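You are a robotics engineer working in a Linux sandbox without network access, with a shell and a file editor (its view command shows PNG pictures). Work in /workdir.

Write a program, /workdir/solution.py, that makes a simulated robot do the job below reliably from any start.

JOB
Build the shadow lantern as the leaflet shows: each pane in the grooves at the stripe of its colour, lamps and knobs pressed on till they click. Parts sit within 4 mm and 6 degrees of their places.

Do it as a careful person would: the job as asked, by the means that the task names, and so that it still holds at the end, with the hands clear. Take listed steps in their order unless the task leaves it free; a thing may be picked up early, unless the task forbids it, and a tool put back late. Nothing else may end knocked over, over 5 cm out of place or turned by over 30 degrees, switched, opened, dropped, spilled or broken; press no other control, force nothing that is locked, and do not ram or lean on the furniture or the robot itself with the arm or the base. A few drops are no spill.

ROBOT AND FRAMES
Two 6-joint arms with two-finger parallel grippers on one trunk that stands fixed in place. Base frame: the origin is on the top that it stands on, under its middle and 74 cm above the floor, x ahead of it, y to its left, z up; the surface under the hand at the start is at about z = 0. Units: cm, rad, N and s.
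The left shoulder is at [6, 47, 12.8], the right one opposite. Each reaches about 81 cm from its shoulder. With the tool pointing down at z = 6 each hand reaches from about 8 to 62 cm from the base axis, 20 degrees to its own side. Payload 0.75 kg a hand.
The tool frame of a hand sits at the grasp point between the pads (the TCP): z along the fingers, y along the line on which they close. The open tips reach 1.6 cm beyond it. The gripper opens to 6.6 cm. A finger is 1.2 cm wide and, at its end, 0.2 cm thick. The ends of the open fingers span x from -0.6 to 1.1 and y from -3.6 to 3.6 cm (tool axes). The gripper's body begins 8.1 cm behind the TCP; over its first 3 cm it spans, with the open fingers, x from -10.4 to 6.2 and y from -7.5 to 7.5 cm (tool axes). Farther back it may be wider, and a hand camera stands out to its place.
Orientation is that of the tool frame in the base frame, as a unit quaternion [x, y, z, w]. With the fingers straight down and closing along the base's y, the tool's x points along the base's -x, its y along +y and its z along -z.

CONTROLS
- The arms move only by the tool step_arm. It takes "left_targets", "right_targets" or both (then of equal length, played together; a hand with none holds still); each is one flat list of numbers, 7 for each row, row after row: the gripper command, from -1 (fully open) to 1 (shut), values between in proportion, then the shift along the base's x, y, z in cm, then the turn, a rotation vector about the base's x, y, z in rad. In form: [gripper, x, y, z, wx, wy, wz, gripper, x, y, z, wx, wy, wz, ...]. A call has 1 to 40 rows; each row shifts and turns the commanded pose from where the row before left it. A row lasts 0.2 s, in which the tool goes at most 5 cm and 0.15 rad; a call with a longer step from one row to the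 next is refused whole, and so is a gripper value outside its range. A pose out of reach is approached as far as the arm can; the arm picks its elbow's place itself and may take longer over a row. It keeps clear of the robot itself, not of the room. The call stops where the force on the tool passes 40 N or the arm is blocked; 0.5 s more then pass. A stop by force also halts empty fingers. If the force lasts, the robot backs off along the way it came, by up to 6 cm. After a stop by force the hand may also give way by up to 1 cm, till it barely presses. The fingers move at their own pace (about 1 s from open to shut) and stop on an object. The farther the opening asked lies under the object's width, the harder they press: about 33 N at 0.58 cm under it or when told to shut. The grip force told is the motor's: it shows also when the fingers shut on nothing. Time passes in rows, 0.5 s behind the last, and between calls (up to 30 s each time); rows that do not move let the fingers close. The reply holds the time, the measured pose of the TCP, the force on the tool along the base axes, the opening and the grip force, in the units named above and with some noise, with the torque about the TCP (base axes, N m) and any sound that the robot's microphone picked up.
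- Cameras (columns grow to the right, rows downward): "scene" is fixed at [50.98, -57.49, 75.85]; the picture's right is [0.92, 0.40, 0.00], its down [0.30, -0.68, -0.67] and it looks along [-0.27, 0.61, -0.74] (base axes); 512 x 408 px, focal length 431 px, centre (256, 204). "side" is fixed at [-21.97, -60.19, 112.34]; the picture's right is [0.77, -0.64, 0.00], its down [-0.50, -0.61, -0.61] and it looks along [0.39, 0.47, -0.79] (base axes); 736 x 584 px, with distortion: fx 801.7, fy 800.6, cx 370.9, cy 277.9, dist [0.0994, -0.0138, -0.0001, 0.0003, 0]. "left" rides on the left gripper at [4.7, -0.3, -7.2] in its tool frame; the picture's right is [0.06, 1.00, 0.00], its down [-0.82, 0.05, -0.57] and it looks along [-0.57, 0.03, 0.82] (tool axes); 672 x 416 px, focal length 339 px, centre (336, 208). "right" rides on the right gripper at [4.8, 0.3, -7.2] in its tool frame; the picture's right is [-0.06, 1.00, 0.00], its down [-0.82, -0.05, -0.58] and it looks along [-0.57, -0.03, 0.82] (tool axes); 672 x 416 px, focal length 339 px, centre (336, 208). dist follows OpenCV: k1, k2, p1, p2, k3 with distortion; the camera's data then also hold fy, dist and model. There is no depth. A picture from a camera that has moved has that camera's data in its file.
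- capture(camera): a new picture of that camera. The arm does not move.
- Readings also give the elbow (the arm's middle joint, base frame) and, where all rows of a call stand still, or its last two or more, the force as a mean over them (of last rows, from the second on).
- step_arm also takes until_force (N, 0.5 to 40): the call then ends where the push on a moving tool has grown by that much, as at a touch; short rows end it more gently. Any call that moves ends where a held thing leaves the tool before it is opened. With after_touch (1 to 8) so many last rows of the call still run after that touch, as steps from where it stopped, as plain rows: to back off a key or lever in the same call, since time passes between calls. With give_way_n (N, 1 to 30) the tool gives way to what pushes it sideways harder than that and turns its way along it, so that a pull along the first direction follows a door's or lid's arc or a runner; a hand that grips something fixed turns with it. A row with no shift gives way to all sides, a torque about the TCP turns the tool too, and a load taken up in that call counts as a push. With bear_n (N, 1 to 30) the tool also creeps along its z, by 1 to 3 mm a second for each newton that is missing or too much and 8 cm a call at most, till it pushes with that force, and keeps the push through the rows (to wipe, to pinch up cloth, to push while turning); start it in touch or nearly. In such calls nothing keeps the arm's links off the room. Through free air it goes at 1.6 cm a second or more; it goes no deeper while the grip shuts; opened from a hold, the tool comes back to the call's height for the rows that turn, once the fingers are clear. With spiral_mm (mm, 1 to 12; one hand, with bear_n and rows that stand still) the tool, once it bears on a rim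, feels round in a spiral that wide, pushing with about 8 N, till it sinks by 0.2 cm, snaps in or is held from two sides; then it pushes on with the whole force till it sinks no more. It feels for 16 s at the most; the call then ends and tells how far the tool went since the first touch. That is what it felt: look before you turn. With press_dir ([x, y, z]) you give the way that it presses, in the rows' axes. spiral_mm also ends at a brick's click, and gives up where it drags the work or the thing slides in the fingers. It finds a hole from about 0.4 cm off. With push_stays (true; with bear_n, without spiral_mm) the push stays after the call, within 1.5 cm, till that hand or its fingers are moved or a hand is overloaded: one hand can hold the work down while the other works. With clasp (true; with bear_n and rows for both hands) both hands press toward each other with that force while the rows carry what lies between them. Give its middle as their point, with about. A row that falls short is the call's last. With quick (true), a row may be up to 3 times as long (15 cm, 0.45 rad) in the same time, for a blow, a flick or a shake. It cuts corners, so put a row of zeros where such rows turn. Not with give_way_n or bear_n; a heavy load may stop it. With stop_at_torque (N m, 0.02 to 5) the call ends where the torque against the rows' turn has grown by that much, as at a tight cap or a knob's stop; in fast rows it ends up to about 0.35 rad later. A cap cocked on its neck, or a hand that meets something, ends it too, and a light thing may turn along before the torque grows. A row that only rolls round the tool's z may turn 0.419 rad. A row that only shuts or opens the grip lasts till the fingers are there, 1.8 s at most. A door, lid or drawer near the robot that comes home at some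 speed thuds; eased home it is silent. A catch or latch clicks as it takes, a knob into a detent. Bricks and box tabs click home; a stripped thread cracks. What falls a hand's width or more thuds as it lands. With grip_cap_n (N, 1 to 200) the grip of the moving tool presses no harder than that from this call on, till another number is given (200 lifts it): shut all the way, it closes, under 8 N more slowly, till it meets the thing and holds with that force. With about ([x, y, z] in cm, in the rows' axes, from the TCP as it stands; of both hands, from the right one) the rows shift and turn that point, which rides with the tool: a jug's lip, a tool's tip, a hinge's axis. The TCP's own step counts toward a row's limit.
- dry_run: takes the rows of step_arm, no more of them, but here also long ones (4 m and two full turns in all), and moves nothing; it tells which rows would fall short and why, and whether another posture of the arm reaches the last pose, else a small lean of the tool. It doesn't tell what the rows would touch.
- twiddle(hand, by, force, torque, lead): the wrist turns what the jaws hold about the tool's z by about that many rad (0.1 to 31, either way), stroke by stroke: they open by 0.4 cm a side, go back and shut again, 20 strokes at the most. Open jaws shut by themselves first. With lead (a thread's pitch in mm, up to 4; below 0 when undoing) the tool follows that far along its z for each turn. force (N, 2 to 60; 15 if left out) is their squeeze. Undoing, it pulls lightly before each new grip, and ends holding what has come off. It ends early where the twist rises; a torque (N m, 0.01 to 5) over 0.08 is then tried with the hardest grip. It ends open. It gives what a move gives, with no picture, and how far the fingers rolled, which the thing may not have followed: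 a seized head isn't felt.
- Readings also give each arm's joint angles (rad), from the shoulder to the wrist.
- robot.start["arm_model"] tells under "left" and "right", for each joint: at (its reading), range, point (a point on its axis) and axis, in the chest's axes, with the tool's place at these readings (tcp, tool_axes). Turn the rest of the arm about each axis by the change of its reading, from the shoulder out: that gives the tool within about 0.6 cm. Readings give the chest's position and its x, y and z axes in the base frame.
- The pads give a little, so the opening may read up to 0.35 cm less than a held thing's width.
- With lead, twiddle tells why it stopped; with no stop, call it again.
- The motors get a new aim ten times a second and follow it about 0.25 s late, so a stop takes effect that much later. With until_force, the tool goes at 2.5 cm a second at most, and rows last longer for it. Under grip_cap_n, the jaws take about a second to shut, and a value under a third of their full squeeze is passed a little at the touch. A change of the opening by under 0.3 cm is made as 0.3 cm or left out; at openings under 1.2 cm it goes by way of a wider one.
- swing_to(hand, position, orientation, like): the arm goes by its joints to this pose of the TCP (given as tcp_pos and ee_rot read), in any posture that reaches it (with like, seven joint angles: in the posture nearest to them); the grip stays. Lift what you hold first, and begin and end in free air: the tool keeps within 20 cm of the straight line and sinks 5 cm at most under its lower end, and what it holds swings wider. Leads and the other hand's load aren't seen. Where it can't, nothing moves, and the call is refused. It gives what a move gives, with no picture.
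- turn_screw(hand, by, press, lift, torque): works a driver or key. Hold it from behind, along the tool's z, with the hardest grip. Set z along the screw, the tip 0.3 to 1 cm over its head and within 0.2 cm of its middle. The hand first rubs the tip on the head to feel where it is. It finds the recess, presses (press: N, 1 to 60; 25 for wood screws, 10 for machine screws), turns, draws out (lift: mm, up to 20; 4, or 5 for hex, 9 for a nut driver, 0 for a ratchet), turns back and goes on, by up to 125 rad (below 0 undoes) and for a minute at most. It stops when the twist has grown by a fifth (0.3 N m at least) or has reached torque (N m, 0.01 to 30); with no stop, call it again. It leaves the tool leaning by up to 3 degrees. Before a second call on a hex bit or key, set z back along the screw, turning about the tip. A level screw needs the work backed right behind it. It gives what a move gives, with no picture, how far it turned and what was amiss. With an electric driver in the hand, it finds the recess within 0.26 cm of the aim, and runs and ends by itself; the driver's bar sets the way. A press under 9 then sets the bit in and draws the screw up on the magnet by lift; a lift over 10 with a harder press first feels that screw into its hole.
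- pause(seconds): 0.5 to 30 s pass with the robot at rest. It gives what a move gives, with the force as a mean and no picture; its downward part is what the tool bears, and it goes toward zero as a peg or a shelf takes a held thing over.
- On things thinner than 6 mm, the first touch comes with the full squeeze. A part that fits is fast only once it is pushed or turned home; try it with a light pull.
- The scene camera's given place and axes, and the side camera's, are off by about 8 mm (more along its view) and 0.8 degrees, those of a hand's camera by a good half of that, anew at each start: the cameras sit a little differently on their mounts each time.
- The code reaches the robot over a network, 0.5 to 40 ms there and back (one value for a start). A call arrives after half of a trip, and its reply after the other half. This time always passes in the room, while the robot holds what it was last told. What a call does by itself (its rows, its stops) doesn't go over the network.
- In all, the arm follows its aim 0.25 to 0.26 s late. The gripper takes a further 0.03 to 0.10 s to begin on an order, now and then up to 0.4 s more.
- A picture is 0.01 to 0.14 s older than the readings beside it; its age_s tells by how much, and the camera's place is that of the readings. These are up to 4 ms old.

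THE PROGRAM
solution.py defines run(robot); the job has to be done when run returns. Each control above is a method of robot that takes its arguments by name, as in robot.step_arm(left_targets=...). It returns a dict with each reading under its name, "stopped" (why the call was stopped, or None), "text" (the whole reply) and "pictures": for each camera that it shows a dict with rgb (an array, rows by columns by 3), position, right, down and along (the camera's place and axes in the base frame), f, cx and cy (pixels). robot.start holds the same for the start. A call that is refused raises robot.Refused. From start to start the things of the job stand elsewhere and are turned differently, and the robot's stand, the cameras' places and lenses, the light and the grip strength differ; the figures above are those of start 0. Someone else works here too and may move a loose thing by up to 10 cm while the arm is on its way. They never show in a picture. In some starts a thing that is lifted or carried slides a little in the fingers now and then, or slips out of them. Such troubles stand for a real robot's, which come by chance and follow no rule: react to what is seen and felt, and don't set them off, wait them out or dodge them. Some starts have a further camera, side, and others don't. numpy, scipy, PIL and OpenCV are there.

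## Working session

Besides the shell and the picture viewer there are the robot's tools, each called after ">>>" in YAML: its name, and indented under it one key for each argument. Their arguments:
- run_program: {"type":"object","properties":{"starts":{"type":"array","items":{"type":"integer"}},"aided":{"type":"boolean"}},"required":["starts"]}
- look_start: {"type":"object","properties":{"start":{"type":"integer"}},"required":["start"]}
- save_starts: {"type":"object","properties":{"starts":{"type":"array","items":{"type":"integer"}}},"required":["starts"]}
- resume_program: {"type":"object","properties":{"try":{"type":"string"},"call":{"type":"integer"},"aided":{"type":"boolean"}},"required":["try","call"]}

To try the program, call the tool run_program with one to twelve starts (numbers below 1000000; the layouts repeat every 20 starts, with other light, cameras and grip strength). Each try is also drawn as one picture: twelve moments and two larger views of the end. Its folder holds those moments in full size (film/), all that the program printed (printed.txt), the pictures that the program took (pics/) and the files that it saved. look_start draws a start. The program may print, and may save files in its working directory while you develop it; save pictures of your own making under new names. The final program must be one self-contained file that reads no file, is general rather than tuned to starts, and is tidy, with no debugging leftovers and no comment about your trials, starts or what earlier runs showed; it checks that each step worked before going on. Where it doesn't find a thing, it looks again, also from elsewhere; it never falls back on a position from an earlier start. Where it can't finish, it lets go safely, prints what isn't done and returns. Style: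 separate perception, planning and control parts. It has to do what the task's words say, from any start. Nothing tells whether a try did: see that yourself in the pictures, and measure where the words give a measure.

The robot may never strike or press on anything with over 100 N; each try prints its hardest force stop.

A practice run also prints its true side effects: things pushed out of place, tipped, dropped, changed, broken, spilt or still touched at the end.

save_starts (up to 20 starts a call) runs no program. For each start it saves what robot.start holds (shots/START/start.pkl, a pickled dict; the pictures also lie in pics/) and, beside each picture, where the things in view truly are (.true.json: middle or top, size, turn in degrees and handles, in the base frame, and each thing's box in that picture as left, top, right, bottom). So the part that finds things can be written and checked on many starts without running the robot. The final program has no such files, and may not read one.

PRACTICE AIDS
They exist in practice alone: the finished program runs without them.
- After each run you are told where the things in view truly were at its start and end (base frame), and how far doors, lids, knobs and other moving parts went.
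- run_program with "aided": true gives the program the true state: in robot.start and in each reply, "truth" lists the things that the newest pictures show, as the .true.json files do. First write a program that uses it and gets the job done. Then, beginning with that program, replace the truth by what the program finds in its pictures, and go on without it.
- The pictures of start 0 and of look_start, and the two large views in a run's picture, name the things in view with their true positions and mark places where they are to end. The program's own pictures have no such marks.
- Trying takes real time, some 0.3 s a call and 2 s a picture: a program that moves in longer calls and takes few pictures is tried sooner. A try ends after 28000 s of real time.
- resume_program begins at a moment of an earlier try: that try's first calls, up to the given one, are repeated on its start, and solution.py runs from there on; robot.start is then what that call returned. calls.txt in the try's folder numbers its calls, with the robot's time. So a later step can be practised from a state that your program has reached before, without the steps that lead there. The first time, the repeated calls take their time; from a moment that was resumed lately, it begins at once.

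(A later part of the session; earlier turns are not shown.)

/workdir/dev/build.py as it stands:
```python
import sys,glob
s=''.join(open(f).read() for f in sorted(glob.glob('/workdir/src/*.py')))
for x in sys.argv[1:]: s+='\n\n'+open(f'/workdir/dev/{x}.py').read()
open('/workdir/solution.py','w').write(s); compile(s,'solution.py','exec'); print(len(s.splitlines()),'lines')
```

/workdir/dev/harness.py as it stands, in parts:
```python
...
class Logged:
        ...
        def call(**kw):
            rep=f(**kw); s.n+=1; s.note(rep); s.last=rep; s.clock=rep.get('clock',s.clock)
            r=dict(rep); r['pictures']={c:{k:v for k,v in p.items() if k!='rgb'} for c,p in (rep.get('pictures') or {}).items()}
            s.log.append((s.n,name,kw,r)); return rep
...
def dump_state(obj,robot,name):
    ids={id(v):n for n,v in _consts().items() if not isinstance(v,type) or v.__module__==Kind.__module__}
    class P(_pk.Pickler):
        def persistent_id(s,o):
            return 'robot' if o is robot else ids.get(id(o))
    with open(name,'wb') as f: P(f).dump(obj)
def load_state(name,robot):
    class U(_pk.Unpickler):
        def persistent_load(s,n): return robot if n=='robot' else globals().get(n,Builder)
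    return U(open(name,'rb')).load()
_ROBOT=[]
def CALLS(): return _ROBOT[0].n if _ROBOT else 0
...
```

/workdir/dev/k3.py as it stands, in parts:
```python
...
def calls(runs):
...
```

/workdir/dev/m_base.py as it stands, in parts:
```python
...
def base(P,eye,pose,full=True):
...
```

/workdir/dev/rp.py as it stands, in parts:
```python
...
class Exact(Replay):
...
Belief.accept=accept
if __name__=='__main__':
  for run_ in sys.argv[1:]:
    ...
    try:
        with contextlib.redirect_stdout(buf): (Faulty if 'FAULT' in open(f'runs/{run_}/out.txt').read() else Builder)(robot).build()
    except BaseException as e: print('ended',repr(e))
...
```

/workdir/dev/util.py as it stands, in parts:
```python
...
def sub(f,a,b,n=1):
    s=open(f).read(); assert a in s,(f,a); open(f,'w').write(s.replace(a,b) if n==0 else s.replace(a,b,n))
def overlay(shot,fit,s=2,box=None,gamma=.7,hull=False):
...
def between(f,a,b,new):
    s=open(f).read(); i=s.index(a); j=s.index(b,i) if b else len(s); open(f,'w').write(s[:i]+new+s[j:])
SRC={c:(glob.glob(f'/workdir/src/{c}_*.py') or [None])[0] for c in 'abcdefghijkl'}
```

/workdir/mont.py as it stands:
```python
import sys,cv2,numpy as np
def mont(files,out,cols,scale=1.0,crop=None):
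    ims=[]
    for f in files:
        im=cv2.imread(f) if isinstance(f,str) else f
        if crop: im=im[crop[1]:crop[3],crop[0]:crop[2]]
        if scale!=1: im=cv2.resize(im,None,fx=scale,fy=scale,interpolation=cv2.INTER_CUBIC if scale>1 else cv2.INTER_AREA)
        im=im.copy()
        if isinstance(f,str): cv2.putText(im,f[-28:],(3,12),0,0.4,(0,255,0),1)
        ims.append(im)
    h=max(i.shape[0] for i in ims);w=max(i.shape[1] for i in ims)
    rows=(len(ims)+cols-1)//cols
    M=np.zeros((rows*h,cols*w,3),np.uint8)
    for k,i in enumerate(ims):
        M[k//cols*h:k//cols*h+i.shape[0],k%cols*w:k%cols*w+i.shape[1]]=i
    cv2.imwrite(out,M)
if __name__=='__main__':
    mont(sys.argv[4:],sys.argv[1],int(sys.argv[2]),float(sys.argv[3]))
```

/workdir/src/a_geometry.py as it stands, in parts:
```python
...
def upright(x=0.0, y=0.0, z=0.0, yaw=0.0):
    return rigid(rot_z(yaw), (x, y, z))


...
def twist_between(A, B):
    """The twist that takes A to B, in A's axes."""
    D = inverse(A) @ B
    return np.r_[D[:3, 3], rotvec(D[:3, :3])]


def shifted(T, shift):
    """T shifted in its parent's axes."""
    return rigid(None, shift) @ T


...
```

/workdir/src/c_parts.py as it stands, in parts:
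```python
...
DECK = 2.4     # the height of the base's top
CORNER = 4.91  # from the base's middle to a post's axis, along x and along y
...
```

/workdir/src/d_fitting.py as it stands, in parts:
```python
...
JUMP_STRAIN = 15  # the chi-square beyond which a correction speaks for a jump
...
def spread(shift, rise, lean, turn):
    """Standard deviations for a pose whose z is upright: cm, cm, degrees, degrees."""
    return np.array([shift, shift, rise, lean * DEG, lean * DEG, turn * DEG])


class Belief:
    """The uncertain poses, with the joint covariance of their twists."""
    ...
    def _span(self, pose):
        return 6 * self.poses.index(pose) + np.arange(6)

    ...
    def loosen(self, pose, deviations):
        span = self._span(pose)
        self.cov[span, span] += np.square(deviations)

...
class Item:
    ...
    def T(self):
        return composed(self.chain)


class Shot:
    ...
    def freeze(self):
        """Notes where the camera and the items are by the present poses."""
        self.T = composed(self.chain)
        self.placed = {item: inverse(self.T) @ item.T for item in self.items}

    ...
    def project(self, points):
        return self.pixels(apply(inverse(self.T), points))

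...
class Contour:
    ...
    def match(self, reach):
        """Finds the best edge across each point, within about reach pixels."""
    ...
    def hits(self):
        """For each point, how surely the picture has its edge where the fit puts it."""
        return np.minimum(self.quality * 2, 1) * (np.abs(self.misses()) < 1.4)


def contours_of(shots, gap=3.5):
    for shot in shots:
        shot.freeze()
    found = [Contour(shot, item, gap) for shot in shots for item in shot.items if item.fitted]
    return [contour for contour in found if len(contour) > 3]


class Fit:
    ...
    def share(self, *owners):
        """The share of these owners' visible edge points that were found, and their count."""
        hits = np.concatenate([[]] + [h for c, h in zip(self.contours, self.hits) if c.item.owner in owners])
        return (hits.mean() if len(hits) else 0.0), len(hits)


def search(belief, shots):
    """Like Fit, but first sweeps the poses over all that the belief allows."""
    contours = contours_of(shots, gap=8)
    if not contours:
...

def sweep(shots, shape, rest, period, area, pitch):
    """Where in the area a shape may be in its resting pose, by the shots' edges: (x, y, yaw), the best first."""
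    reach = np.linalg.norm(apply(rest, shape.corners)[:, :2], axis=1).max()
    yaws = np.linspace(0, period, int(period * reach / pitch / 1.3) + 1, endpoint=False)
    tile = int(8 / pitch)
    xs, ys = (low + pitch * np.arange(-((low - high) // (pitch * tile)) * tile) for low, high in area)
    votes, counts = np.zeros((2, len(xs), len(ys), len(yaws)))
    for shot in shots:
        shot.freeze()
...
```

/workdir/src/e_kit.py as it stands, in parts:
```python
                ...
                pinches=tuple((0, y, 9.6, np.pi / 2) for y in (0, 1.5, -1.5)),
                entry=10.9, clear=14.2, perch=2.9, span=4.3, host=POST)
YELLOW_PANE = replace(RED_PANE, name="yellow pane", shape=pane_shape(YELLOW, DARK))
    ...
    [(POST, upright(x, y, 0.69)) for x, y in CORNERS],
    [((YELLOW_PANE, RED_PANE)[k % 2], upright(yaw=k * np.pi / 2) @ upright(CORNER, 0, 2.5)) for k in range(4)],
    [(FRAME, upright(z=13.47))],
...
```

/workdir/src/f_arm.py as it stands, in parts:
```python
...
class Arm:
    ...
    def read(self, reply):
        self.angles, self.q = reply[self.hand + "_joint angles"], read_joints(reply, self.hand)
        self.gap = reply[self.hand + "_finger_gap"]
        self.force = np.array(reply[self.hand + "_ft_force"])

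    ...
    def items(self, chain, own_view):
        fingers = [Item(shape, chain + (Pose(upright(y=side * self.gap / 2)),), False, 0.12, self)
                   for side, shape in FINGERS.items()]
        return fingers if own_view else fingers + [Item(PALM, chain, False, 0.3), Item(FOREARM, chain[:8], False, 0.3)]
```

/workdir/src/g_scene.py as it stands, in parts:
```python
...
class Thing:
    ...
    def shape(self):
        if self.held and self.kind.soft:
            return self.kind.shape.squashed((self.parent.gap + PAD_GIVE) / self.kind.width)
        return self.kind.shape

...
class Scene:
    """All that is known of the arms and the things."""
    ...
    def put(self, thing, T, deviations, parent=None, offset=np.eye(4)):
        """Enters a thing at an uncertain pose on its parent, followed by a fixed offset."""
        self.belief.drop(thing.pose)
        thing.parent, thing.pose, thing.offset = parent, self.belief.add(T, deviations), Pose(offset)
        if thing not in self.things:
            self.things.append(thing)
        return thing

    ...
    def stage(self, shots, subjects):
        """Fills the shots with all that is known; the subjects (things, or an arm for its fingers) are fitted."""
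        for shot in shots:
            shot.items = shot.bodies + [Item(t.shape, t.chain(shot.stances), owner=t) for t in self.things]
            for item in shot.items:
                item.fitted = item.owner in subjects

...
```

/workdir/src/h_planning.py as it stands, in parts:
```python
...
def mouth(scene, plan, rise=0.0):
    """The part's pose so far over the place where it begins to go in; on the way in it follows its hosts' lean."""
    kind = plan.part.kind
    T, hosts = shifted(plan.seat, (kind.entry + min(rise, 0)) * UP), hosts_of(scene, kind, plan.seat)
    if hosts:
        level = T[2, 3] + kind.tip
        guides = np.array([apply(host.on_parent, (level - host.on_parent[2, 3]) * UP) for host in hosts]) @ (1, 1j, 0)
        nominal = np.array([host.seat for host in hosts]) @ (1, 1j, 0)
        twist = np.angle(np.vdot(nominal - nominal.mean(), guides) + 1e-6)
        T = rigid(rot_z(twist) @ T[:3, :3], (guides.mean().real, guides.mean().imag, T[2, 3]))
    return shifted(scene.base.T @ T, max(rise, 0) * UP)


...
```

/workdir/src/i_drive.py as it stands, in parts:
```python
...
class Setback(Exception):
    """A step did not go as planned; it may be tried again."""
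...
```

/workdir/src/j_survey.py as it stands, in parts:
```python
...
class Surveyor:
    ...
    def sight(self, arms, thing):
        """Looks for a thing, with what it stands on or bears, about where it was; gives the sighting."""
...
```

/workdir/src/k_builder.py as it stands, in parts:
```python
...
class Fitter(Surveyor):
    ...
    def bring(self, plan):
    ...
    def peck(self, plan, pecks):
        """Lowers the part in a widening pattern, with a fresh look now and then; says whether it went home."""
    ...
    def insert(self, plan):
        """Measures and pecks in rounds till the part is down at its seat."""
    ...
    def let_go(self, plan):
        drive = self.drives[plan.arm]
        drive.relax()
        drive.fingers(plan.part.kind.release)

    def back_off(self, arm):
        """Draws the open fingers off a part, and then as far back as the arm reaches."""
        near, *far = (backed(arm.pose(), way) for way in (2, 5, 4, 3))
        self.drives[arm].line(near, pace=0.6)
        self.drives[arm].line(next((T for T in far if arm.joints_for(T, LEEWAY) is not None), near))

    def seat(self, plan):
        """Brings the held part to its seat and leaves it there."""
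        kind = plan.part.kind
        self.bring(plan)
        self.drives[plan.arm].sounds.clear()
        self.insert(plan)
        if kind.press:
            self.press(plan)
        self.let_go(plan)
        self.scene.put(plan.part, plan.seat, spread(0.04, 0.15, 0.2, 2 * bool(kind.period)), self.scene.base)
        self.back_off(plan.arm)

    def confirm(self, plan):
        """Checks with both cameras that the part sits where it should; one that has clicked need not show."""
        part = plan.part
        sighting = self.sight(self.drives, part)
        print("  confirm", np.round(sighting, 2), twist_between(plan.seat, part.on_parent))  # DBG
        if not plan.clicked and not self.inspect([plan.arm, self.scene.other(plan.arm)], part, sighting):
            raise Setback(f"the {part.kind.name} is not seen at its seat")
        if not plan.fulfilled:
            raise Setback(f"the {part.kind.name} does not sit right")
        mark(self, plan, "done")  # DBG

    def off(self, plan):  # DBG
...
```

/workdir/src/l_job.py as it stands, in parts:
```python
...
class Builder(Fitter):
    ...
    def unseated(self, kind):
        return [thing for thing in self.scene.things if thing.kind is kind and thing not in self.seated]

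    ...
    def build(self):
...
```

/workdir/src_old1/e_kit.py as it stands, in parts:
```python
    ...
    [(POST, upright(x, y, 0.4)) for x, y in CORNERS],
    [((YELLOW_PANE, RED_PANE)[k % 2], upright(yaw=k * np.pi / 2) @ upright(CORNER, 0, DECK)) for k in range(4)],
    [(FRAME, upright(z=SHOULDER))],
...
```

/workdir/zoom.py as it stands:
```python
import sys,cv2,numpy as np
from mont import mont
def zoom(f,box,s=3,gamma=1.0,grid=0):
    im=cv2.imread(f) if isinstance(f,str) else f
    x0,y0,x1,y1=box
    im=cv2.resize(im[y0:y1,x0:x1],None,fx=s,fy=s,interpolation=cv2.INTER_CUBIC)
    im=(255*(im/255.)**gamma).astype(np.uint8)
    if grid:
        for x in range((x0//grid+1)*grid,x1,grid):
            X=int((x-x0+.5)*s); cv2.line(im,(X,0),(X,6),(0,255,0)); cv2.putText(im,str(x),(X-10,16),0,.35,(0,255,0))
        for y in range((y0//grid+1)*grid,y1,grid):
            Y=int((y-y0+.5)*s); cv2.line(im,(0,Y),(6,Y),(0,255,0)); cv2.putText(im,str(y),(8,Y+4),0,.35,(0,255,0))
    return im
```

```bash
cd /workdir && cat > dev/t10.py <<'EOF'
# t10.py RUN call... : exact replay, drawing the fit of the sighting that ends at each of these calls
exec(open('/workdir/dev/rp.py').read().split("if __name__")[0])
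run_=sys.argv[1]; calls=[int(c) for c in sys.argv[2:]]; ims=[]
class Done(BaseException): pass
_study=Scene.study
def study(self,shots,subjects,method=Fit):
    def draw(tag):
        part=job.plan.part; self.stage(shots,[part])
        for s in shots:
            s.freeze(); cs=[c for c in contours_of([s])]
            for c in cs: c.match(1.5)
            p=s.project(part.middle); h=min(200,s.focal*9/np.linalg.norm(part.middle-s.T[:3,3]))
            im=overlay(s,cs,3,(p[0]-h,p[1]-h,p[0]+h,p[1]+h)); k=620/max(im.shape[:2]); im=cv2.resize(im,None,fx=k,fy=k,interpolation=cv2.INTER_AREA)
            im=np.pad(im,((0,620-im.shape[0]),(0,620-im.shape[1]),(0,0))); cv2.putText(im,f'{robot.n} {s.arm.hand} {tag}',(5,18),0,.6,(255,255,255),2); ims.append(im)
    if robot.n in calls: draw('before')
    r=_study(self,shots,subjects,method)
    if robot.n in calls: draw('after')
    if robot.n>=calls[-1]: raise Done
    return r
Scene.study=study
robot=Exact(run_); _ROBOT[:]=[robot]
job=(Faulty if 'FAULT' in open(f'runs/{run_}/out.txt').read() else Builder)(robot)
try:
    with contextlib.redirect_stdout(io.StringIO()): job.build()
except Done: pass
mont(ims,'v/a.png',2)
EOF
time dev/p dev/t10.py 036_start644 528
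```

```text
real	2m54.573s
user	2m54.066s
sys	0m0.597s
```

View /workdir/v/a.png

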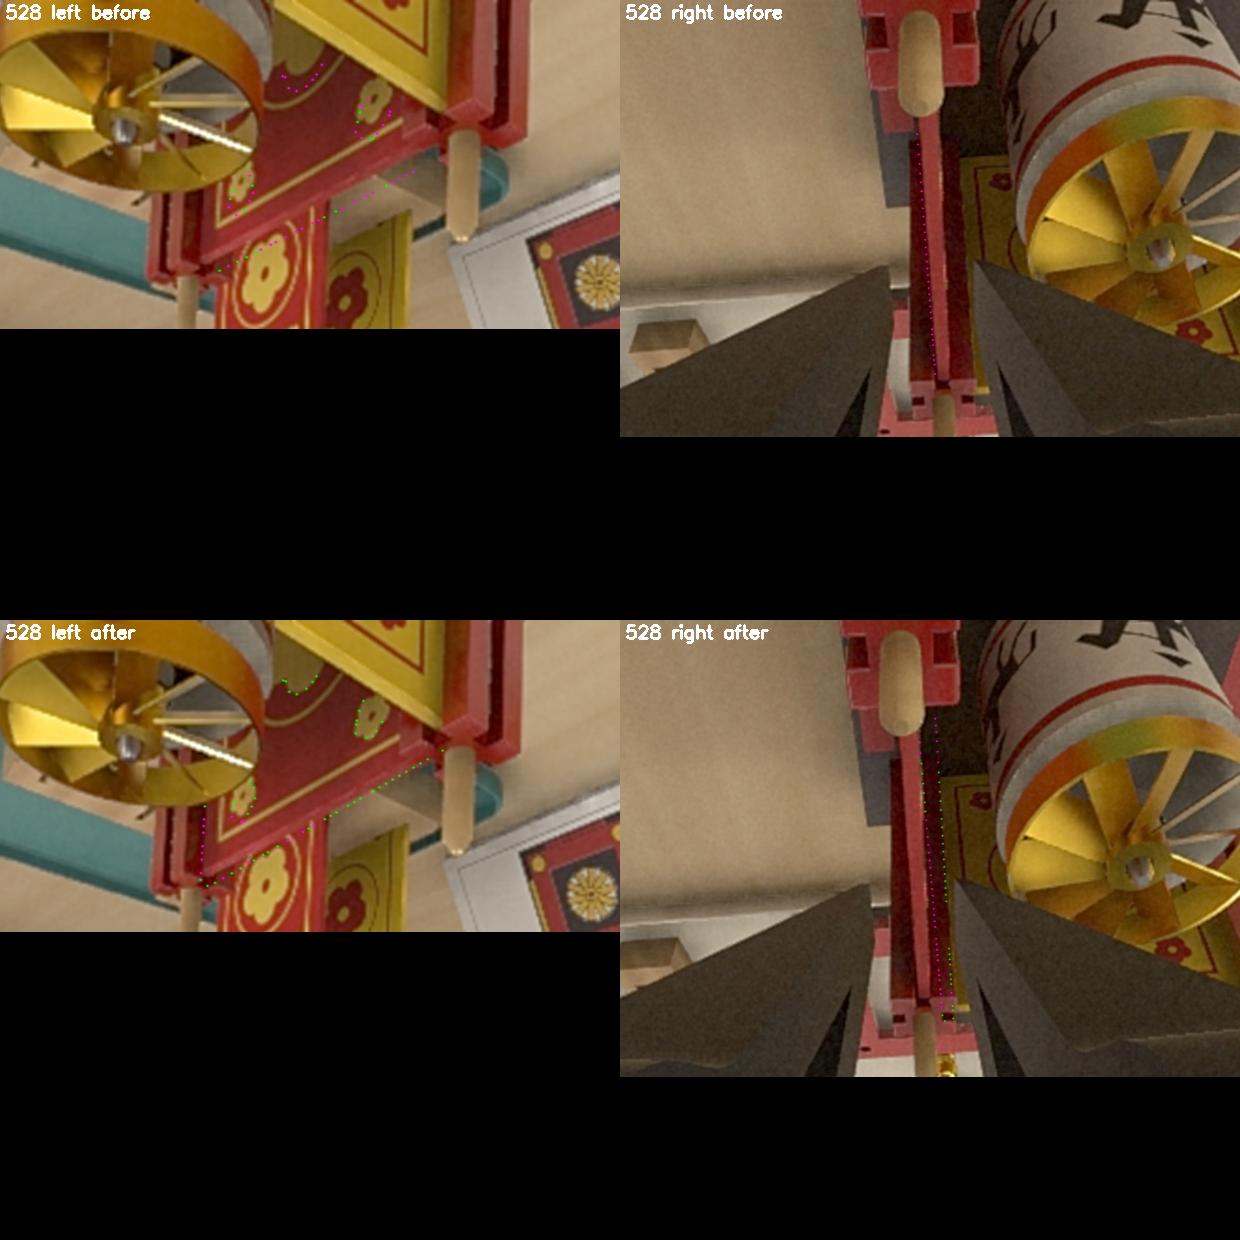

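```bash
cd /workdir && nproc && cat > dev/t11.py <<'EOF'
# t11.py RUN: exact replay; lists every accepted jump with the shares before and after
exec(open('/workdir/dev/rp.py').read().split("if __name__")[0])
Belief.accept=_acc
run_=sys.argv[1]; out=[]
def search_with_jumps(jumps, belief, shots):
    best = search(belief, shots)
    for pose, deviations in jumps.items():
        owners=[contour.item.owner for contour in best.contours if pose in contour.item.chain]
        share, points = best.share(*owners)
        needed, cov = 7 + 0.06 * points, belief.cov.copy()
        if (1 - share) * points < needed and best.strain < JUMP_STRAIN:
            continue
        belief.loosen(pose, deviations)
        jumped = search(belief, shots)
        gain = jumped.score - best.score
        if gain > needed or min(gain, best.strain - jumped.strain) > JUMP_STRAIN:
            s2,p2=jumped.share(*[c.item.owner for c in jumped.contours if pose in c.item.chain])
            t=next(t for t in job.scene.things if t.pose is pose) if any(t.pose is pose for t in job.scene.things) else None
            fr=[f.function for f in _insp.stack()[2:5]]
            out.append('%s %4d %-12s %-7s %-28s share %.2f/%3d -> %.2f/%3d gain %3.0f strain %3.0f -> %3.0f tw %s'%(run_[4:],robot.n,t.kind.name if t else '?','held' if t and t.held else 'mounted' if t and t.mounted else '',' '.join(fr),share,points,s2,p2,gain,best.strain,jumped.strain,jumped.twists[belief._span(pose)].round(2)))
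            best = jumped
        else:
            belief.cov = cov
    return best
robot=Exact(run_); _ROBOT[:]=[robot]
job=(Faulty if 'FAULT' in open(f'runs/{run_}/out.txt').read() else Builder)(robot)
try:
    with contextlib.redirect_stdout(io.StringIO()): job.build()
except BaseException as e: out.append(f'{run_} ended {e!r} at {robot.k}/{len(robot.log)}')
open(f'/tmp/j_{run_}.txt','w').write('\n'.join(out)+'\n')
EOF
( for r in $(ls runs | grep -E '^036_'); do echo "SRCDIR=src dev/p dev/t11.py $r"; done; for r in $(ls runs | grep -E '^03[45]_'); do echo "SRCDIR=src_old6 dev/p dev/t11.py $r"; done ) | xargs -P $(nproc) -I{} bash -c "{}"; cat /tmp/j_03*.txt | wc -l
```

```text
2
Still running in the background as job /tmp/bash_jobs.1000/c6a1604f0970 (pid 7112).
```

```bash
sleep 575; ls /tmp/j_03*.txt | wc -l
```

```text
21
```

```bash
cd /workdir && cat /tmp/j_03*.txt | grep -c share; grep -h ended /tmp/j_03*.txt; echo; echo "-- share not improved"; cat /tmp/j_03*.txt | awk '/share/{match($0,/share [0-9.]+/); a=substr($0,RSTART+6,4); match($0,/-> [0-9.]+\//); b=substr($0,RSTART+3,4); if (b+0<=a+0.03) print}' | cut -c1-190; echo "-- mounted"; grep -h mounted /tmp/j_03*.txt | cut -c1-190
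```

```text
87

-- share not improved
start700  284 post         held    look observe insert          share 0.82/124 -> 0.83/124 gain  15 strain  15 ->   1 tw [ 0.12 -0.   -0.2   0.   -0.04  0.  ]
start702  480 yellow pane  held    look observe insert          share 1.00/278 -> 1.00/282 gain  42 strain  25 ->   5 tw [-0.12  0.01  0.41 -0.    0.08  0.  ]
start703  498 yellow pane  mounted sight confirm install        share 1.00/ 70 -> 0.94/106 gain  30 strain  26 ->  24 tw [ 0.21 -0.01 -0.12 -0.   -0.02  0.  ]
start703  544 red pane     mounted sight confirm install        share 0.63/ 87 -> 0.59/120 gain  23 strain  10 ->   8 tw [-0.03 -0.08 -0.23 -0.02  0.02 -0.05]
start704  506 base                 look observe insert          share 0.84/132 -> 0.84/131 gain  20 strain   4 ->   1 tw [-0.04  0.04 -0.   -0.   -0.    0.  ]
start706  489 yellow pane  mounted sight inspect track_down     share 0.85/102 -> 0.88/102 gain  19 strain  19 ->   3 tw [ 0.31  0.21  0.33  0.02 -0.04 -0.02]
start633  393 yellow pane          sight take fetch             share 0.26/ 91 -> 0.23/ 80 gain  29 strain  21 ->  18 tw [-0.04 -0.02 -0.07 -0.   -0.01 -0.  ]
start633  448 base                 look observe insert          share 0.91/309 -> 0.92/311 gain  50 strain   7 ->  11 tw [-0.12  0.67 -0.03 -0.   -0.   -0.02]
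start639  614 base                 look observe insert          share 0.88/134 -> 0.89/134 gain  16 strain  17 ->   7 tw [-0.17  0.24 -0.   -0.    0.   -0.01]
start644  593 red pane     mounted sight confirm install        share 0.72/ 64 -> 0.65/ 86 gain  26 strain   6 ->   6 tw [ 0.02  0.03 -0.39 -0.01 -0.01 -0.01]
start646  496 yellow pane  held    look observe insert          share 0.87/288 -> 0.87/292 gain  21 strain  24 ->   7 tw [ 0.08  0.    0.69  0.    0.13 -0.  ]
start646  546 red pane     held    look observe insert          share 0.98/232 -> 1.00/232 gain  25 strain  16 ->   9 tw [ 0.83 -0.    0.4   0.   -0.05 -0.  ]
-- mounted
start701  711 knob         mounted sight confirm install        share 0.81/ 64 -> 0.94/ 66 gain  16 strain   9 ->   8 tw [-0.03 -0.07  0.03  0.03  0.   -0.  ]
start703  498 yellow pane  mounted sight confirm install        share 1.00/ 70 -> 0.94/106 gain  30 strain  26 ->  24 tw [ 0.21 -0.01 -0.12 -0.   -0.02  0.  ]
start703  544 red pane     mounted sight confirm install        share 0.63/ 87 -> 0.59/120 gain  23 strain  10 ->   8 tw [-0.03 -0.08 -0.23 -0.02  0.02 -0.05]
start706  477 yellow pane  mounted sight confirm install        share 0.72/ 90 -> 0.79/ 87 gain  21 strain  18 ->  18 tw [-0.37 -0.24 -0.39 -0.02  0.04  0.02]
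start706  489 yellow pane  mounted sight inspect track_down     share 0.85/102 -> 0.88/102 gain  19 strain  19 ->   3 tw [ 0.31  0.21  0.33  0.02 -0.04 -0.02]
start644  528 red pane     mounted sight confirm install        share 0.49/ 84 -> 0.55/133 gain  16 strain  25 ->  26 tw [-0.49  0.47  0.35 -0.02 -0.    0.03]
start644  538 red pane     mounted sight inspect track_down     share 0.52/ 27 -> 0.57/ 51 gain  16 strain   2 ->   3 tw [ 0.04 -0.01 -0.01  0.    0.01  0.04]
start644  552 red pane     mounted sight line_up take           share 0.13/ 34 -> 0.23/ 69 gain  21 strain   1 ->   4 tw [-0.16  0.11  0.02 -0.01 -0.02  0.07]
start644  593 red pane     mounted sight confirm install        share 0.72/ 64 -> 0.65/ 86 gain  26 strain   6 ->   6 tw [ 0.02  0.03 -0.39 -0.01 -0.01 -0.01]
```

```bash
cd /workdir && cat > dev/t12.py <<'EOF'
# t12.py RUN...: replays each insertion from its logged state, then the check of the seated part in several variants
exec(open('/workdir/dev/rp.py').read().split("if __name__")[0])
Belief.accept=_acc
swj0=search_with_jumps; LOG=[]
def swj(discount):
  def f(jumps, belief, shots):
    best = search(belief, shots); LOG.append('strain %.0f'%best.strain)
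    for pose, deviations in jumps.items():
        own=lambda fit:fit.share(*[c.item.owner for c in fit.contours if pose in c.item.chain])
        share, points = own(best)
        needed, cov = 7 + 0.06 * points, belief.cov.copy()
        if (1 - share) * points < needed and best.strain < JUMP_STRAIN: continue
        belief.loosen(pose, deviations); jumped = search(belief, shots); s2,p2=own(jumped)
        gain = jumped.score - best.score - discount*s2*max(0,p2-points)
        if gain > needed or min(gain, best.strain - jumped.strain) > JUMP_STRAIN: best = jumped; LOG.append('JUMP')
        else: belief.cov = cov
    return best
  return f
VAR={'old':(0,lambda k:spread(0.04,0.15,0.2,2*bool(k.period))),
     'disc':(1,lambda k:spread(0.04,0.15,0.2,2*bool(k.period))),
     'loose':(1,lambda k:spread(0.08,0.12,0.6,1))}
res=[]
for run_ in sys.argv[1:]:
    txt=open(f'runs/{run_}/out.txt').read(); robot=Exact(run_); _ROBOT[:]=[robot]
    for call in map(int,re.findall(r'== over call (\d+)',txt)):
        job,plan=load_state(f'runs/{run_}/s{call}.pkl',robot); kind=plan.part.kind
        if kind.span<3: continue
        robot.k=call; search_with_jumps=swj0
        try:
          with contextlib.redirect_stdout(io.StringIO()):
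            if not job.peck(plan,4): continue
            job.let_go(plan); k=robot.k; dump_state((job,plan),robot,f'/tmp/t12_{os.getpid()}.pkl'); row={}
            for name,(d,prior) in VAR.items():
                job,plan=load_state(f'/tmp/t12_{os.getpid()}.pkl',robot); robot.k=k; search_with_jumps=swj(d); LOG.clear()
                job.scene.put(plan.part,plan.seat,prior(kind),job.scene.base); job.back_off(plan.arm)
                s=job.sight(job.drives,plan.part); row[name]=(s,twist_between(plan.seat,plan.part.on_parent),float(LOG[0].split()[1]),'JUMP' in LOG)
          res.append((run_,call,kind.name,row))
        except (AssertionError,Setback) as e: print(run_,call,'skipped',repr(e)[:60])
pickle.dump(res,open(f'/tmp/t12_res_{sys.argv[1]}.pkl','wb'))
EOF
rm -f /tmp/t12_res_*; R=($(ls runs | grep -E '^03[456]_')); (dev/p dev/t12.py ${R[@]:0:10} & dev/p dev/t12.py ${R[@]:10} & wait) 2>&1 | tail -20
```

```text
(no output)
```

```bash
cd /workdir && cat > dev/t13.py <<'EOF'
from util import *
res=[r for f in glob.glob('/tmp/t12_res_*.pkl') for r in pickle.load(open(f,'rb'))]
for kind in ('pane','frame'):
    R=[r for r in res if kind in r[2]]; print(kind,len(R))
    for v in R[0][3]:
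        sh=np.array([r[3][v][0][0] for r in R]); tw=np.array([r[3][v][1] for r in R]); st=np.array([r[3][v][2] for r in R]); d=np.linalg.norm(tw[:,:3],axis=1)
        print(' %-6s share mean %.3f <.55: %d | strain med %.1f >15: %d | jumps %d | off>.25: %d >.35: %d max %.2f | rms'%(v,sh.mean(),(sh<.55).sum(),np.median(st),(st>15).sum(),sum(r[3][v][3] for r in R),(d>.25).sum(),(d>.35).sum(),d.max()),np.sqrt((tw**2).mean(0)),'mean z %.2f'%tw[:,2].mean())
for r in res:
    if any(x[3] or x[0][0]<.6 or np.linalg.norm(x[1][:3])>.25 for x in r[3].values()):
        print(r[0][4:],r[1],r[2],*['| %s %.2f/%d s%.0f%s %s'%(v,*x[0],x[2],' J'*x[3],x[1][:3].round(2)) for v,x in r[3].items()])
EOF
dev/p dev/t13.py
```

```text
pane 81
 old    share mean 0.736 <.55: 9 | strain med 12.0 >15: 25 | jumps 5 | off>.25: 3 >.35: 3 max 0.76 | rms [0.076 0.062 0.151 0.004 0.005 0.008] mean z -0.12
 disc   share mean 0.737 <.55: 10 | strain med 12.0 >15: 25 | jumps 2 | off>.25: 2 >.35: 2 max 0.59 | rms [0.048 0.033 0.145 0.003 0.005 0.005] mean z -0.13
 loose  share mean 0.750 <.55: 10 | strain med 13.0 >15: 31 | jumps 5 | off>.25: 4 >.35: 2 max 0.73 | rms [0.058 0.082 0.139 0.006 0.007 0.01 ] mean z -0.12
frame 19
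 old    share mean 0.775 <.55: 0 | strain med 11.0 >15: 2 | jumps 0 | off>.25: 0 >.35: 0 max 0.09 | rms [0.041 0.039 0.038 0.001 0.001 0.004] mean z -0.04
 disc   share mean 0.775 <.55: 0 | strain med 11.0 >15: 2 | jumps 0 | off>.25: 0 >.35: 0 max 0.09 | rms [0.041 0.039 0.038 0.001 0.001 0.004] mean z -0.04
 loose  share mean 0.775 <.55: 0 | strain med 9.0 >15: 1 | jumps 0 | off>.25: 0 >.35: 0 max 0.10 | rms [0.046 0.047 0.037 0.002 0.002 0.003] mean z -0.03
start700 356 red pane | old 0.73/128 s12 [-0.03 -0.   -0.17] | disc 0.73/128 s12 [-0.03 -0.   -0.17] | loose 0.79/127 s17 [ 0.02 -0.03 -0.26]
start700 484 red pane | old 0.40/63 s12 [0. 0. 0.] | disc 0.40/63 s12 [0. 0. 0.] | loose 0.40/63 s12 [0. 0. 0.]
start701 413 red pane | old 0.59/144 s26 [-0.05 -0.01 -0.16] | disc 0.59/144 s26 [-0.05 -0.01 -0.16] | loose 0.68/112 s32 [-0.11 -0.14  0.02]
start701 543 red pane | old 0.59/132 s12 [-0.01  0.02 -0.16] | disc 0.59/132 s12 [-0.01  0.02 -0.16] | loose 0.59/134 s13 [-0.    0.04 -0.13]
start703 473 yellow pane | old 0.94/106 s26 J [ 0.21 -0.01 -0.12] | disc 1.00/70 s26 [ 0.03 -0.   -0.1 ] | loose 1.00/70 s25 [ 0.03 -0.   -0.09]
start703 517 red pane | old 0.59/120 s10 J [-0.03 -0.08 -0.23] | disc 0.63/87 s10 [ 0.03  0.02 -0.17] | loose 0.59/120 s17 J [-0.04 -0.09 -0.23]
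start704 371 red pane | old 0.43/106 s8 [0. 0. 0.] | disc 0.43/106 s8 [0. 0. 0.] | loose 0.42/84 s15 [0. 0. 0.]
start704 419 red pane | old 0.57/125 s11 [-0.05 -0.01 -0.13] | disc 0.57/125 s11 [-0.05 -0.01 -0.13] | loose 0.61/125 s10 [-0.06 -0.02 -0.13]
start705 472 red pane | old 0.47/64 s8 [0. 0. 0.] | disc 0.47/64 s8 [0. 0. 0.] | loose 0.46/63 s8 [0. 0. 0.]
start706 451 yellow pane | old 0.79/87 s18 J [-0.37 -0.24 -0.39] | disc 0.79/87 s18 J [-0.37 -0.24 -0.39] | loose 0.78/88 s19 J [-0.34 -0.28 -0.39]
start707 400 red pane | old 0.60/80 s10 [ 0.04  0.   -0.15] | disc 0.60/80 s10 [ 0.04  0.   -0.15] | loose 0.60/81 s9 [ 0.06  0.01 -0.1 ]
start709 450 yellow pane | old 0.94/69 s11 [ 0.    0.01 -0.22] | disc 0.94/69 s11 [ 0.    0.01 -0.22] | loose 0.87/68 s10 J [-0.08  0.12 -0.3 ]
start709 492 red pane | old 0.46/65 s12 [0. 0. 0.] | disc 0.46/65 s12 [0. 0. 0.] | loose 0.47/66 s14 [0. 0. 0.]
start630 431 red pane | old 0.56/135 s8 [ 0.04  0.02 -0.17] | disc 0.56/135 s8 [ 0.04  0.02 -0.17] | loose 0.55/134 s7 [ 0.04  0.06 -0.12]
start631 390 red pane | old 0.47/89 s22 [0. 0. 0.] | disc 0.47/89 s22 [0. 0. 0.] | loose 0.49/89 s22 [0. 0. 0.]
start635 455 red pane | old 0.51/122 s13 [0. 0. 0.] | disc 0.51/122 s13 [0. 0. 0.] | loose 0.51/122 s13 [0. 0. 0.]
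start635 500 red pane | old 0.51/132 s22 [0. 0. 0.] | disc 0.51/132 s22 [0. 0. 0.] | loose 0.54/133 s22 [0. 0. 0.]
start637 444 red pane | old 0.50/132 s14 [0. 0. 0.] | disc 0.50/132 s14 [0. 0. 0.] | loose 0.59/99 s13 [ 0.05  0.07 -0.07]
start637 492 red pane | old 0.58/146 s17 [ 0.01  0.03 -0.14] | disc 0.58/146 s17 [ 0.01  0.03 -0.14] | loose 0.60/148 s17 [ 0.03  0.03 -0.14]
start633 506 red pane | old 0.56/122 s10 [-0.02 -0.01 -0.13] | disc 0.56/122 s10 [-0.02 -0.01 -0.13] | loose 0.56/124 s11 [-0.01 -0.03 -0.12]
start642 443 red pane | old 0.60/151 s7 [-0.03  0.01 -0.14] | disc 0.60/151 s7 [-0.03  0.01 -0.14] | loose 0.81/114 s19 J [-0.22 -0.55 -0.42]
start642 488 red pane | old 0.57/131 s11 [ 0.01  0.02 -0.17] | disc 0.57/131 s11 [ 0.01  0.02 -0.17] | loose 0.57/132 s12 [ 0.03  0.05 -0.16]
start644 499 red pane | old 0.55/133 s25 J [-0.49  0.47  0.35] | disc 0.49/84 s25 [0. 0. 0.] | loose 0.48/86 s37 J [0. 0. 0.]
start644 568 red pane | old 0.65/86 s6 J [ 0.02  0.03 -0.39] | disc 0.65/86 s6 J [ 0.02  0.03 -0.39] | loose 0.54/56 s18 [0. 0. 0.]
start644 669 yellow pane | old 0.58/88 s15 [ 0.   -0.03 -0.16] | disc 0.58/88 s15 [ 0.   -0.03 -0.16] | loose 0.65/88 s16 [ 0.01 -0.07 -0.19]
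start646 498 yellow pane | old 0.40/57 s14 [0. 0. 0.] | disc 0.40/57 s14 [0. 0. 0.] | loose 0.39/57 s14 [0. 0. 0.]
```

```bash
cd /workdir && dev/p - <<'EOF'
import glob,re
for f in sorted(glob.glob('/tmp/j_03*.txt')):
    for l in open(f):
        m=re.search(r'share ([\d.]+)/ *(\d+) -> ([\d.]+)/ *(\d+) gain +(-?\d+) strain +(\d+) -> +(\d+)',l)
        if not m: continue
        s,p,s2,p2,g,a,b=map(float,m.groups()); g2=g-s2*max(0,p2-p)
        if not (g2>7+.06*p or min(g2,a-b)>15): print('%5.1f'%g2,l.rstrip()[:175])
EOF
sed -i "s/'loose':(1,lambda k:spread(0.08,0.12,0.6,1))/'low':(1,lambda k:spread(0.04,0.1,0.2,2))/; s/job.scene.put(plan.part,plan.seat,prior(kind)/plan.seat=shifted(plan.seat,-.1*UP*(name=='low' and 'pane' in kind.name)); job.scene.put(plan.part,plan.seat,prior(kind)/; s/^VAR={'old'.*/VAR={/" dev/t12.py
rm -f /tmp/t12_res_*; R=($(ls runs | grep -E '^03[456]_')); (dev/p dev/t12.py ${R[@]:0:10} & dev/p dev/t12.py ${R[@]:10} & wait) 2>&1 | tail; dev/p dev/t13.py | cut -c1-200
```

```text
 -3.8 start703  498 yellow pane  mounted sight confirm install        share 1.00/ 70 -> 0.94/106 gain  30 strain  26 ->  24 tw [ 0.21 -0.01 -0.12 -0.   -0.02  0.  ]
  3.5 start703  544 red pane     mounted sight confirm install        share 0.63/ 87 -> 0.59/120 gain  23 strain  10 ->   8 tw [-0.03 -0.08 -0.23 -0.02  0.02 -0.05]
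  8.3 start633   48 lamp                 sight inspect take           share 0.35/ 30 -> 0.84/ 32 gain  10 strain   3 ->  10 tw [ 1.11  0.24 -0.01 -0.    0.   -0.  ]
 -2.6 start633  402 yellow pane  held    look observe insert          share 0.31/ 50 -> 0.36/121 gain  23 strain   1 ->   1 tw [ 0.13 -0.   -0.23  0.    0.   -0.  ]
 16.1 start637  294 base                 sight bring seat             share 0.23/246 -> 0.33/264 gain  22 strain   1 ->   8 tw [-0.34 -0.86  0.01  0.    0.    0.  ]
  7.3 start639  127 lamp         held    look observe insert          share 0.38/ 13 -> 0.87/ 15 gain   9 strain   0 ->   1 tw [ 0.17  0.    0.04  0.   -0.   -0.  ]
  2.6 start639  564 base                 look bring seat              share 0.30/ 69 -> 0.36/ 98 gain  13 strain   3 ->   5 tw [ 0.77  0.46  0.   -0.    0.    0.02]
 22.5 start633  374 base                 sight bring seat             share 0.64/434 -> 0.69/455 gain  37 strain  14 ->  14 tw [-2.53 -1.81  0.09 -0.    0.    0.12]
  6.5 start633  592 base                 look observe insert          share 0.75/ 83 -> 0.79/ 90 gain  12 strain   5 ->   1 tw [ 0.14  0.11 -0.    0.   -0.   -0.  ]
 -6.7 start639  490 red pane             sight inspect line_up        share 0.09/ 43 -> 0.22/119 gain  10 strain   4 ->   7 tw [ 0.22  0.05 -0.05 -0.01  0.06 -0.04]
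  5.3 start642  123 spindle block         sight inspect line_up        share 0.01/ 20 -> 0.34/ 31 gain   9 strain   0 ->   1 tw [-0.07  0.48 -0.   -0.    0.    0.01]
  9.0 start644  134 spindle block         sight line_up take           share 0.72/ 45 -> 0.86/ 52 gain  15 strain   9 ->   6 tw [-0.94 -0.03  0.   -0.   -0.    0.  ]
-11.0 start644  528 red pane     mounted sight confirm install        share 0.49/ 84 -> 0.55/133 gain  16 strain  25 ->  26 tw [-0.49  0.47  0.35 -0.02 -0.    0.03]
  2.3 start644  538 red pane     mounted sight inspect track_down     share 0.52/ 27 -> 0.57/ 51 gain  16 strain   2 ->   3 tw [ 0.04 -0.01 -0.01  0.    0.01  0.04]
pane 81
 disc   share mean 0.737 <.55: 10 | strain med 12.0 >15: 25 | jumps 2 | off>.25: 2 >.35: 2 max 0.59 | rms [0.048 0.033 0.145 0.003 0.005 0.005] mean z -0.13
 low    share mean 0.737 <.55: 10 | strain med 11.0 >15: 24 | jumps 1 | off>.25: 1 >.35: 1 max 0.51 | rms [0.045 0.034 0.057 0.003 0.004 0.006] mean z -0.04
frame 19
 disc   share mean 0.775 <.55: 0 | strain med 11.0 >15: 2 | jumps 0 | off>.25: 0 >.35: 0 max 0.09 | rms [0.041 0.039 0.038 0.001 0.001 0.004] mean z -0.04
 low    share mean 0.776 <.55: 0 | strain med 11.0 >15: 2 | jumps 0 | off>.25: 0 >.35: 0 max 0.09 | rms [0.041 0.039 0.038 0.001 0.001 0.004] mean z -0.04
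start700 484 red pane | disc 0.40/63 s12 [0. 0. 0.] | low 0.40/63 s11 [0. 0. 0.]
start701 413 red pane | disc 0.59/144 s26 [-0.05 -0.01 -0.16] | low 0.59/145 s25 [-0.05 -0.01 -0.06]
start701 543 red pane | disc 0.59/132 s12 [-0.01  0.02 -0.16] | low 0.59/134 s12 [-0.01  0.03 -0.05]
start704 371 red pane | disc 0.43/106 s8 [0. 0. 0.] | low 0.44/105 s7 [0. 0. 0.]
start704 419 red pane | disc 0.57/125 s11 [-0.05 -0.01 -0.13] | low 0.60/125 s11 [-0.05 -0.02 -0.04]
start705 472 red pane | disc 0.47/64 s8 [0. 0. 0.] | low 0.46/64 s7 [0. 0. 0.]
start706 451 yellow pane | disc 0.79/87 s18 J [-0.37 -0.24 -0.39] | low 0.79/88 s17 J [-0.33 -0.26 -0.29]
start707 400 red pane | disc 0.60/80 s10 [ 0.04  0.   -0.15] | low 0.59/80 s10 [ 0.04 -0.   -0.06]
start709 492 red pane | disc 0.46/65 s12 [0. 0. 0.] | low 0.46/65 s11 [0. 0. 0.]
start630 431 red pane | disc 0.56/135 s8 [ 0.04  0.02 -0.17] | low 0.55/134 s7 [ 0.03  0.02 -0.07]
start631 390 red pane | disc 0.47/89 s22 [0. 0. 0.] | low 0.46/90 s21 [0. 0. 0.]
start635 455 red pane | disc 0.51/122 s13 [0. 0. 0.] | low 0.52/122 s12 [0. 0. 0.]
start635 500 red pane | disc 0.51/132 s22 [0. 0. 0.] | low 0.51/132 s21 [0. 0. 0.]
start637 444 red pane | disc 0.50/132 s14 [0. 0. 0.] | low 0.50/130 s13 [0. 0. 0.]
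start637 492 red pane | disc 0.58/146 s17 [ 0.01  0.03 -0.14] | low 0.57/146 s16 [ 0.01  0.03 -0.04]
start633 506 red pane | disc 0.56/122 s10 [-0.02 -0.01 -0.13] | low 0.55/122 s10 [-0.02 -0.01 -0.03]
start642 443 red pane | disc 0.60/151 s7 [-0.03  0.01 -0.14] | low 0.60/151 s7 [-0.03  0.01 -0.04]
start642 488 red pane | disc 0.57/131 s11 [ 0.01  0.02 -0.17] | low 0.58/131 s10 [ 0.01  0.02 -0.07]
start644 499 red pane | disc 0.49/84 s25 [0. 0. 0.] | low 0.52/83 s25 [0. 0. 0.]
start644 568 red pane | disc 0.65/86 s6 J [ 0.02  0.03 -0.39] | low 0.71/64 s5 [-0.01  0.02 -0.04]
start644 669 yellow pane | disc 0.58/88 s15 [ 0.   -0.03 -0.16] | low 0.58/88 s14 [-0.01 -0.02 -0.04]
start646 498 yellow pane | disc 0.40/57 s14 [0. 0. 0.] | low 0.42/57 s13 [0. 0. 0.]
```

```bash
cd /workdir && dev/p - <<'EOF'
from util import *
between(SRC['d'],'def search_with_jumps','def sweep','''def search_with_jumps(jumps, belief, shots):
    """Like search, but where the shots speak for it, poses may have jumped: each by its deviations in jumps.

    A jump earns nothing by merely bringing more edges into view.
    """
    best = search(belief, shots)
    for pose, deviations in jumps.items():
        share, points = best.share_beyond(pose)
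        needed, cov = 7 + 0.06 * points, belief.cov.copy()
        if (1 - share) * points < needed and best.strain < JUMP_STRAIN:
            continue
        belief.loosen(pose, deviations)
        jumped = search(belief, shots)
        share, points_then = jumped.share_beyond(pose)
        gain = jumped.score - best.score - share * max(0, points_then - 1.15 * points)
        print("      jump%s %.0f/%.0f" % ("!" * int(gain > needed or min(gain, best.strain - jumped.strain) > JUMP_STRAIN), gain, needed), end="")  # DBG
        if gain > needed or min(gain, best.strain - jumped.strain) > JUMP_STRAIN:
            best = jumped
        else:
            belief.cov = cov
    return best


''')
sub(SRC['d'],'''        return (hits.mean() if len(hits) else 0.0), len(hits)
''','''        return (hits.mean() if len(hits) else 0.0), len(hits)

    def share_beyond(self, pose):
        """The same for all that moves with a pose."""
        return self.share(*[contour.item.owner for contour in self.contours if pose in contour.item.chain])
''')
sub(SRC['e'],'entry=10.9, clear=14.2,','entry=10.97, clear=14.3,')
sub(SRC['e'],'upright(CORNER, 0, 2.5)','upright(CORNER, 0, DECK)')
sub(SRC['k'],'''        self.scene.put(plan.part, plan.seat, spread(0.04, 0.15, 0.2, 2 * bool(kind.period)), self.scene.base)
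        self.back_off(plan.arm)
''','''        self.presume_seated(plan)
        self.back_off(plan.arm)

    def presume_seated(self, plan):
        """Enters the part at its seat, for the cameras to bear out or to correct."""
        self.scene.put(plan.part, plan.seat, spread(0.04, 0.15, 0.2, 2 * bool(plan.part.kind.period)), self.scene.base)
''')
sub(SRC['k'],'''        kind = plan.part.kind
        self.bring(plan)
        self.drives[plan.arm].sounds.clear()
        self.insert(plan)
        if kind.press:
''','''        self.bring(plan)
        self.drives[plan.arm].sounds.clear()
        self.insert(plan)
        if plan.part.kind.press:
''')
sub(SRC['k'],'''        if not plan.fulfilled:
            raise Setback(f"the {part.kind.name} does not sit right")
''','''        if not plan.fulfilled:
            self.presume_seated(plan)  # so that the next look, from elsewhere, judges afresh
            raise Setback(f"the {part.kind.name} does not seem to sit right")
''')
EOF
grep -n "def share" -A9 src/d_fitting.py; dev/p dev/final.py | tail -1; dev/p dev/t7.py 0 6 2>&1 | tail -6 | cut -c1-200
```

```text
279:    def share(self, *owners):
280-        """The share of these owners' visible edge points that were found, and their count."""
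281-        hits = np.concatenate([[]] + [h for c, h in zip(self.contours, self.hits) if c.item.owner in owners])
282-        return (hits.mean() if len(hits) else 0.0), len(hits)
283-
284:    def share_beyond(self, pose):
285-        """The same for all that moves with a pose."""
286-        return self.share(*[contour.item.owner for contour in self.contours if pose in contour.item.chain])
287-
288-
289-def search(belief, shots):
290-    """Like Fit, but first sweeps the poses over all that the belief allows."""
291-    contours = contours_of(shots, gap=8)
292-    if not contours:
293-        return Fit(belief, shots, (1.5,))
long lines 0
0 [31.1 -4.4] 171 la3:.02 la3:.02 sp3:.02 dr4:.06 va5:.06 po4:.03 po4:.02! po3:.03 po3:.02 re5:.07 ye5:.08 ye5:.06 re5:.08 to4:.04 kn3:.04 kn3:.04 kn3:.04 kn3:.04 30
6 [30.9 -5.6] -178 la3:.02 la3:.02 sp3:.02 dr4:.06 va6:.06 po5:.02 po4:.02 po3:.03 po3:.02 re5:.08 ye5:.05 ye5:.04 re5:.07 to4:.04 kn3:.04 kn3:.04 kn3:.04 kn3:.04 31
```

```bash
cd /workdir && cat > dev/x_slot.py <<'EOF'
class Faulty(Builder):
    """Shifts the program's own belief about a rack by one slot."""
    faults=None
    def fetch(self, kind, seat):
        sc=self.scene
        if self.faults is None:
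            s=int(_os.getcwd()[-1]) if _os.getcwd()[-1].isdigit() else int(abs(sc.base.T[0,3])*1e3)
            self.faults={(5,6,7,8)[s%4]:(5,-5)[s%2],(9,9,10,11)[s%4]:(-5,5)[s%2]}
        d=self.faults.pop(len(self.seated),None)
        if d:
            thing=self.unseated(kind)[0].parent; way=thing.T[:3,0]*np.sign(thing.T[:2,0].sum())
            thing.pose.T=thing.pose.mean=shifted(thing.pose.T,d*way); print('!! FAULT',thing.kind.name,(d*way).round(1),'call',CALLS())
        super().fetch(kind, seat)
@experiment
def run(robot):
    print(_os.getcwd()); Faulty(robot).build()
EOF
head -1 runs/036_start633/out.txt; python3 dev/build.py harness x_slot
```

```text
/workdir/runs/036_start633
2439 lines
```

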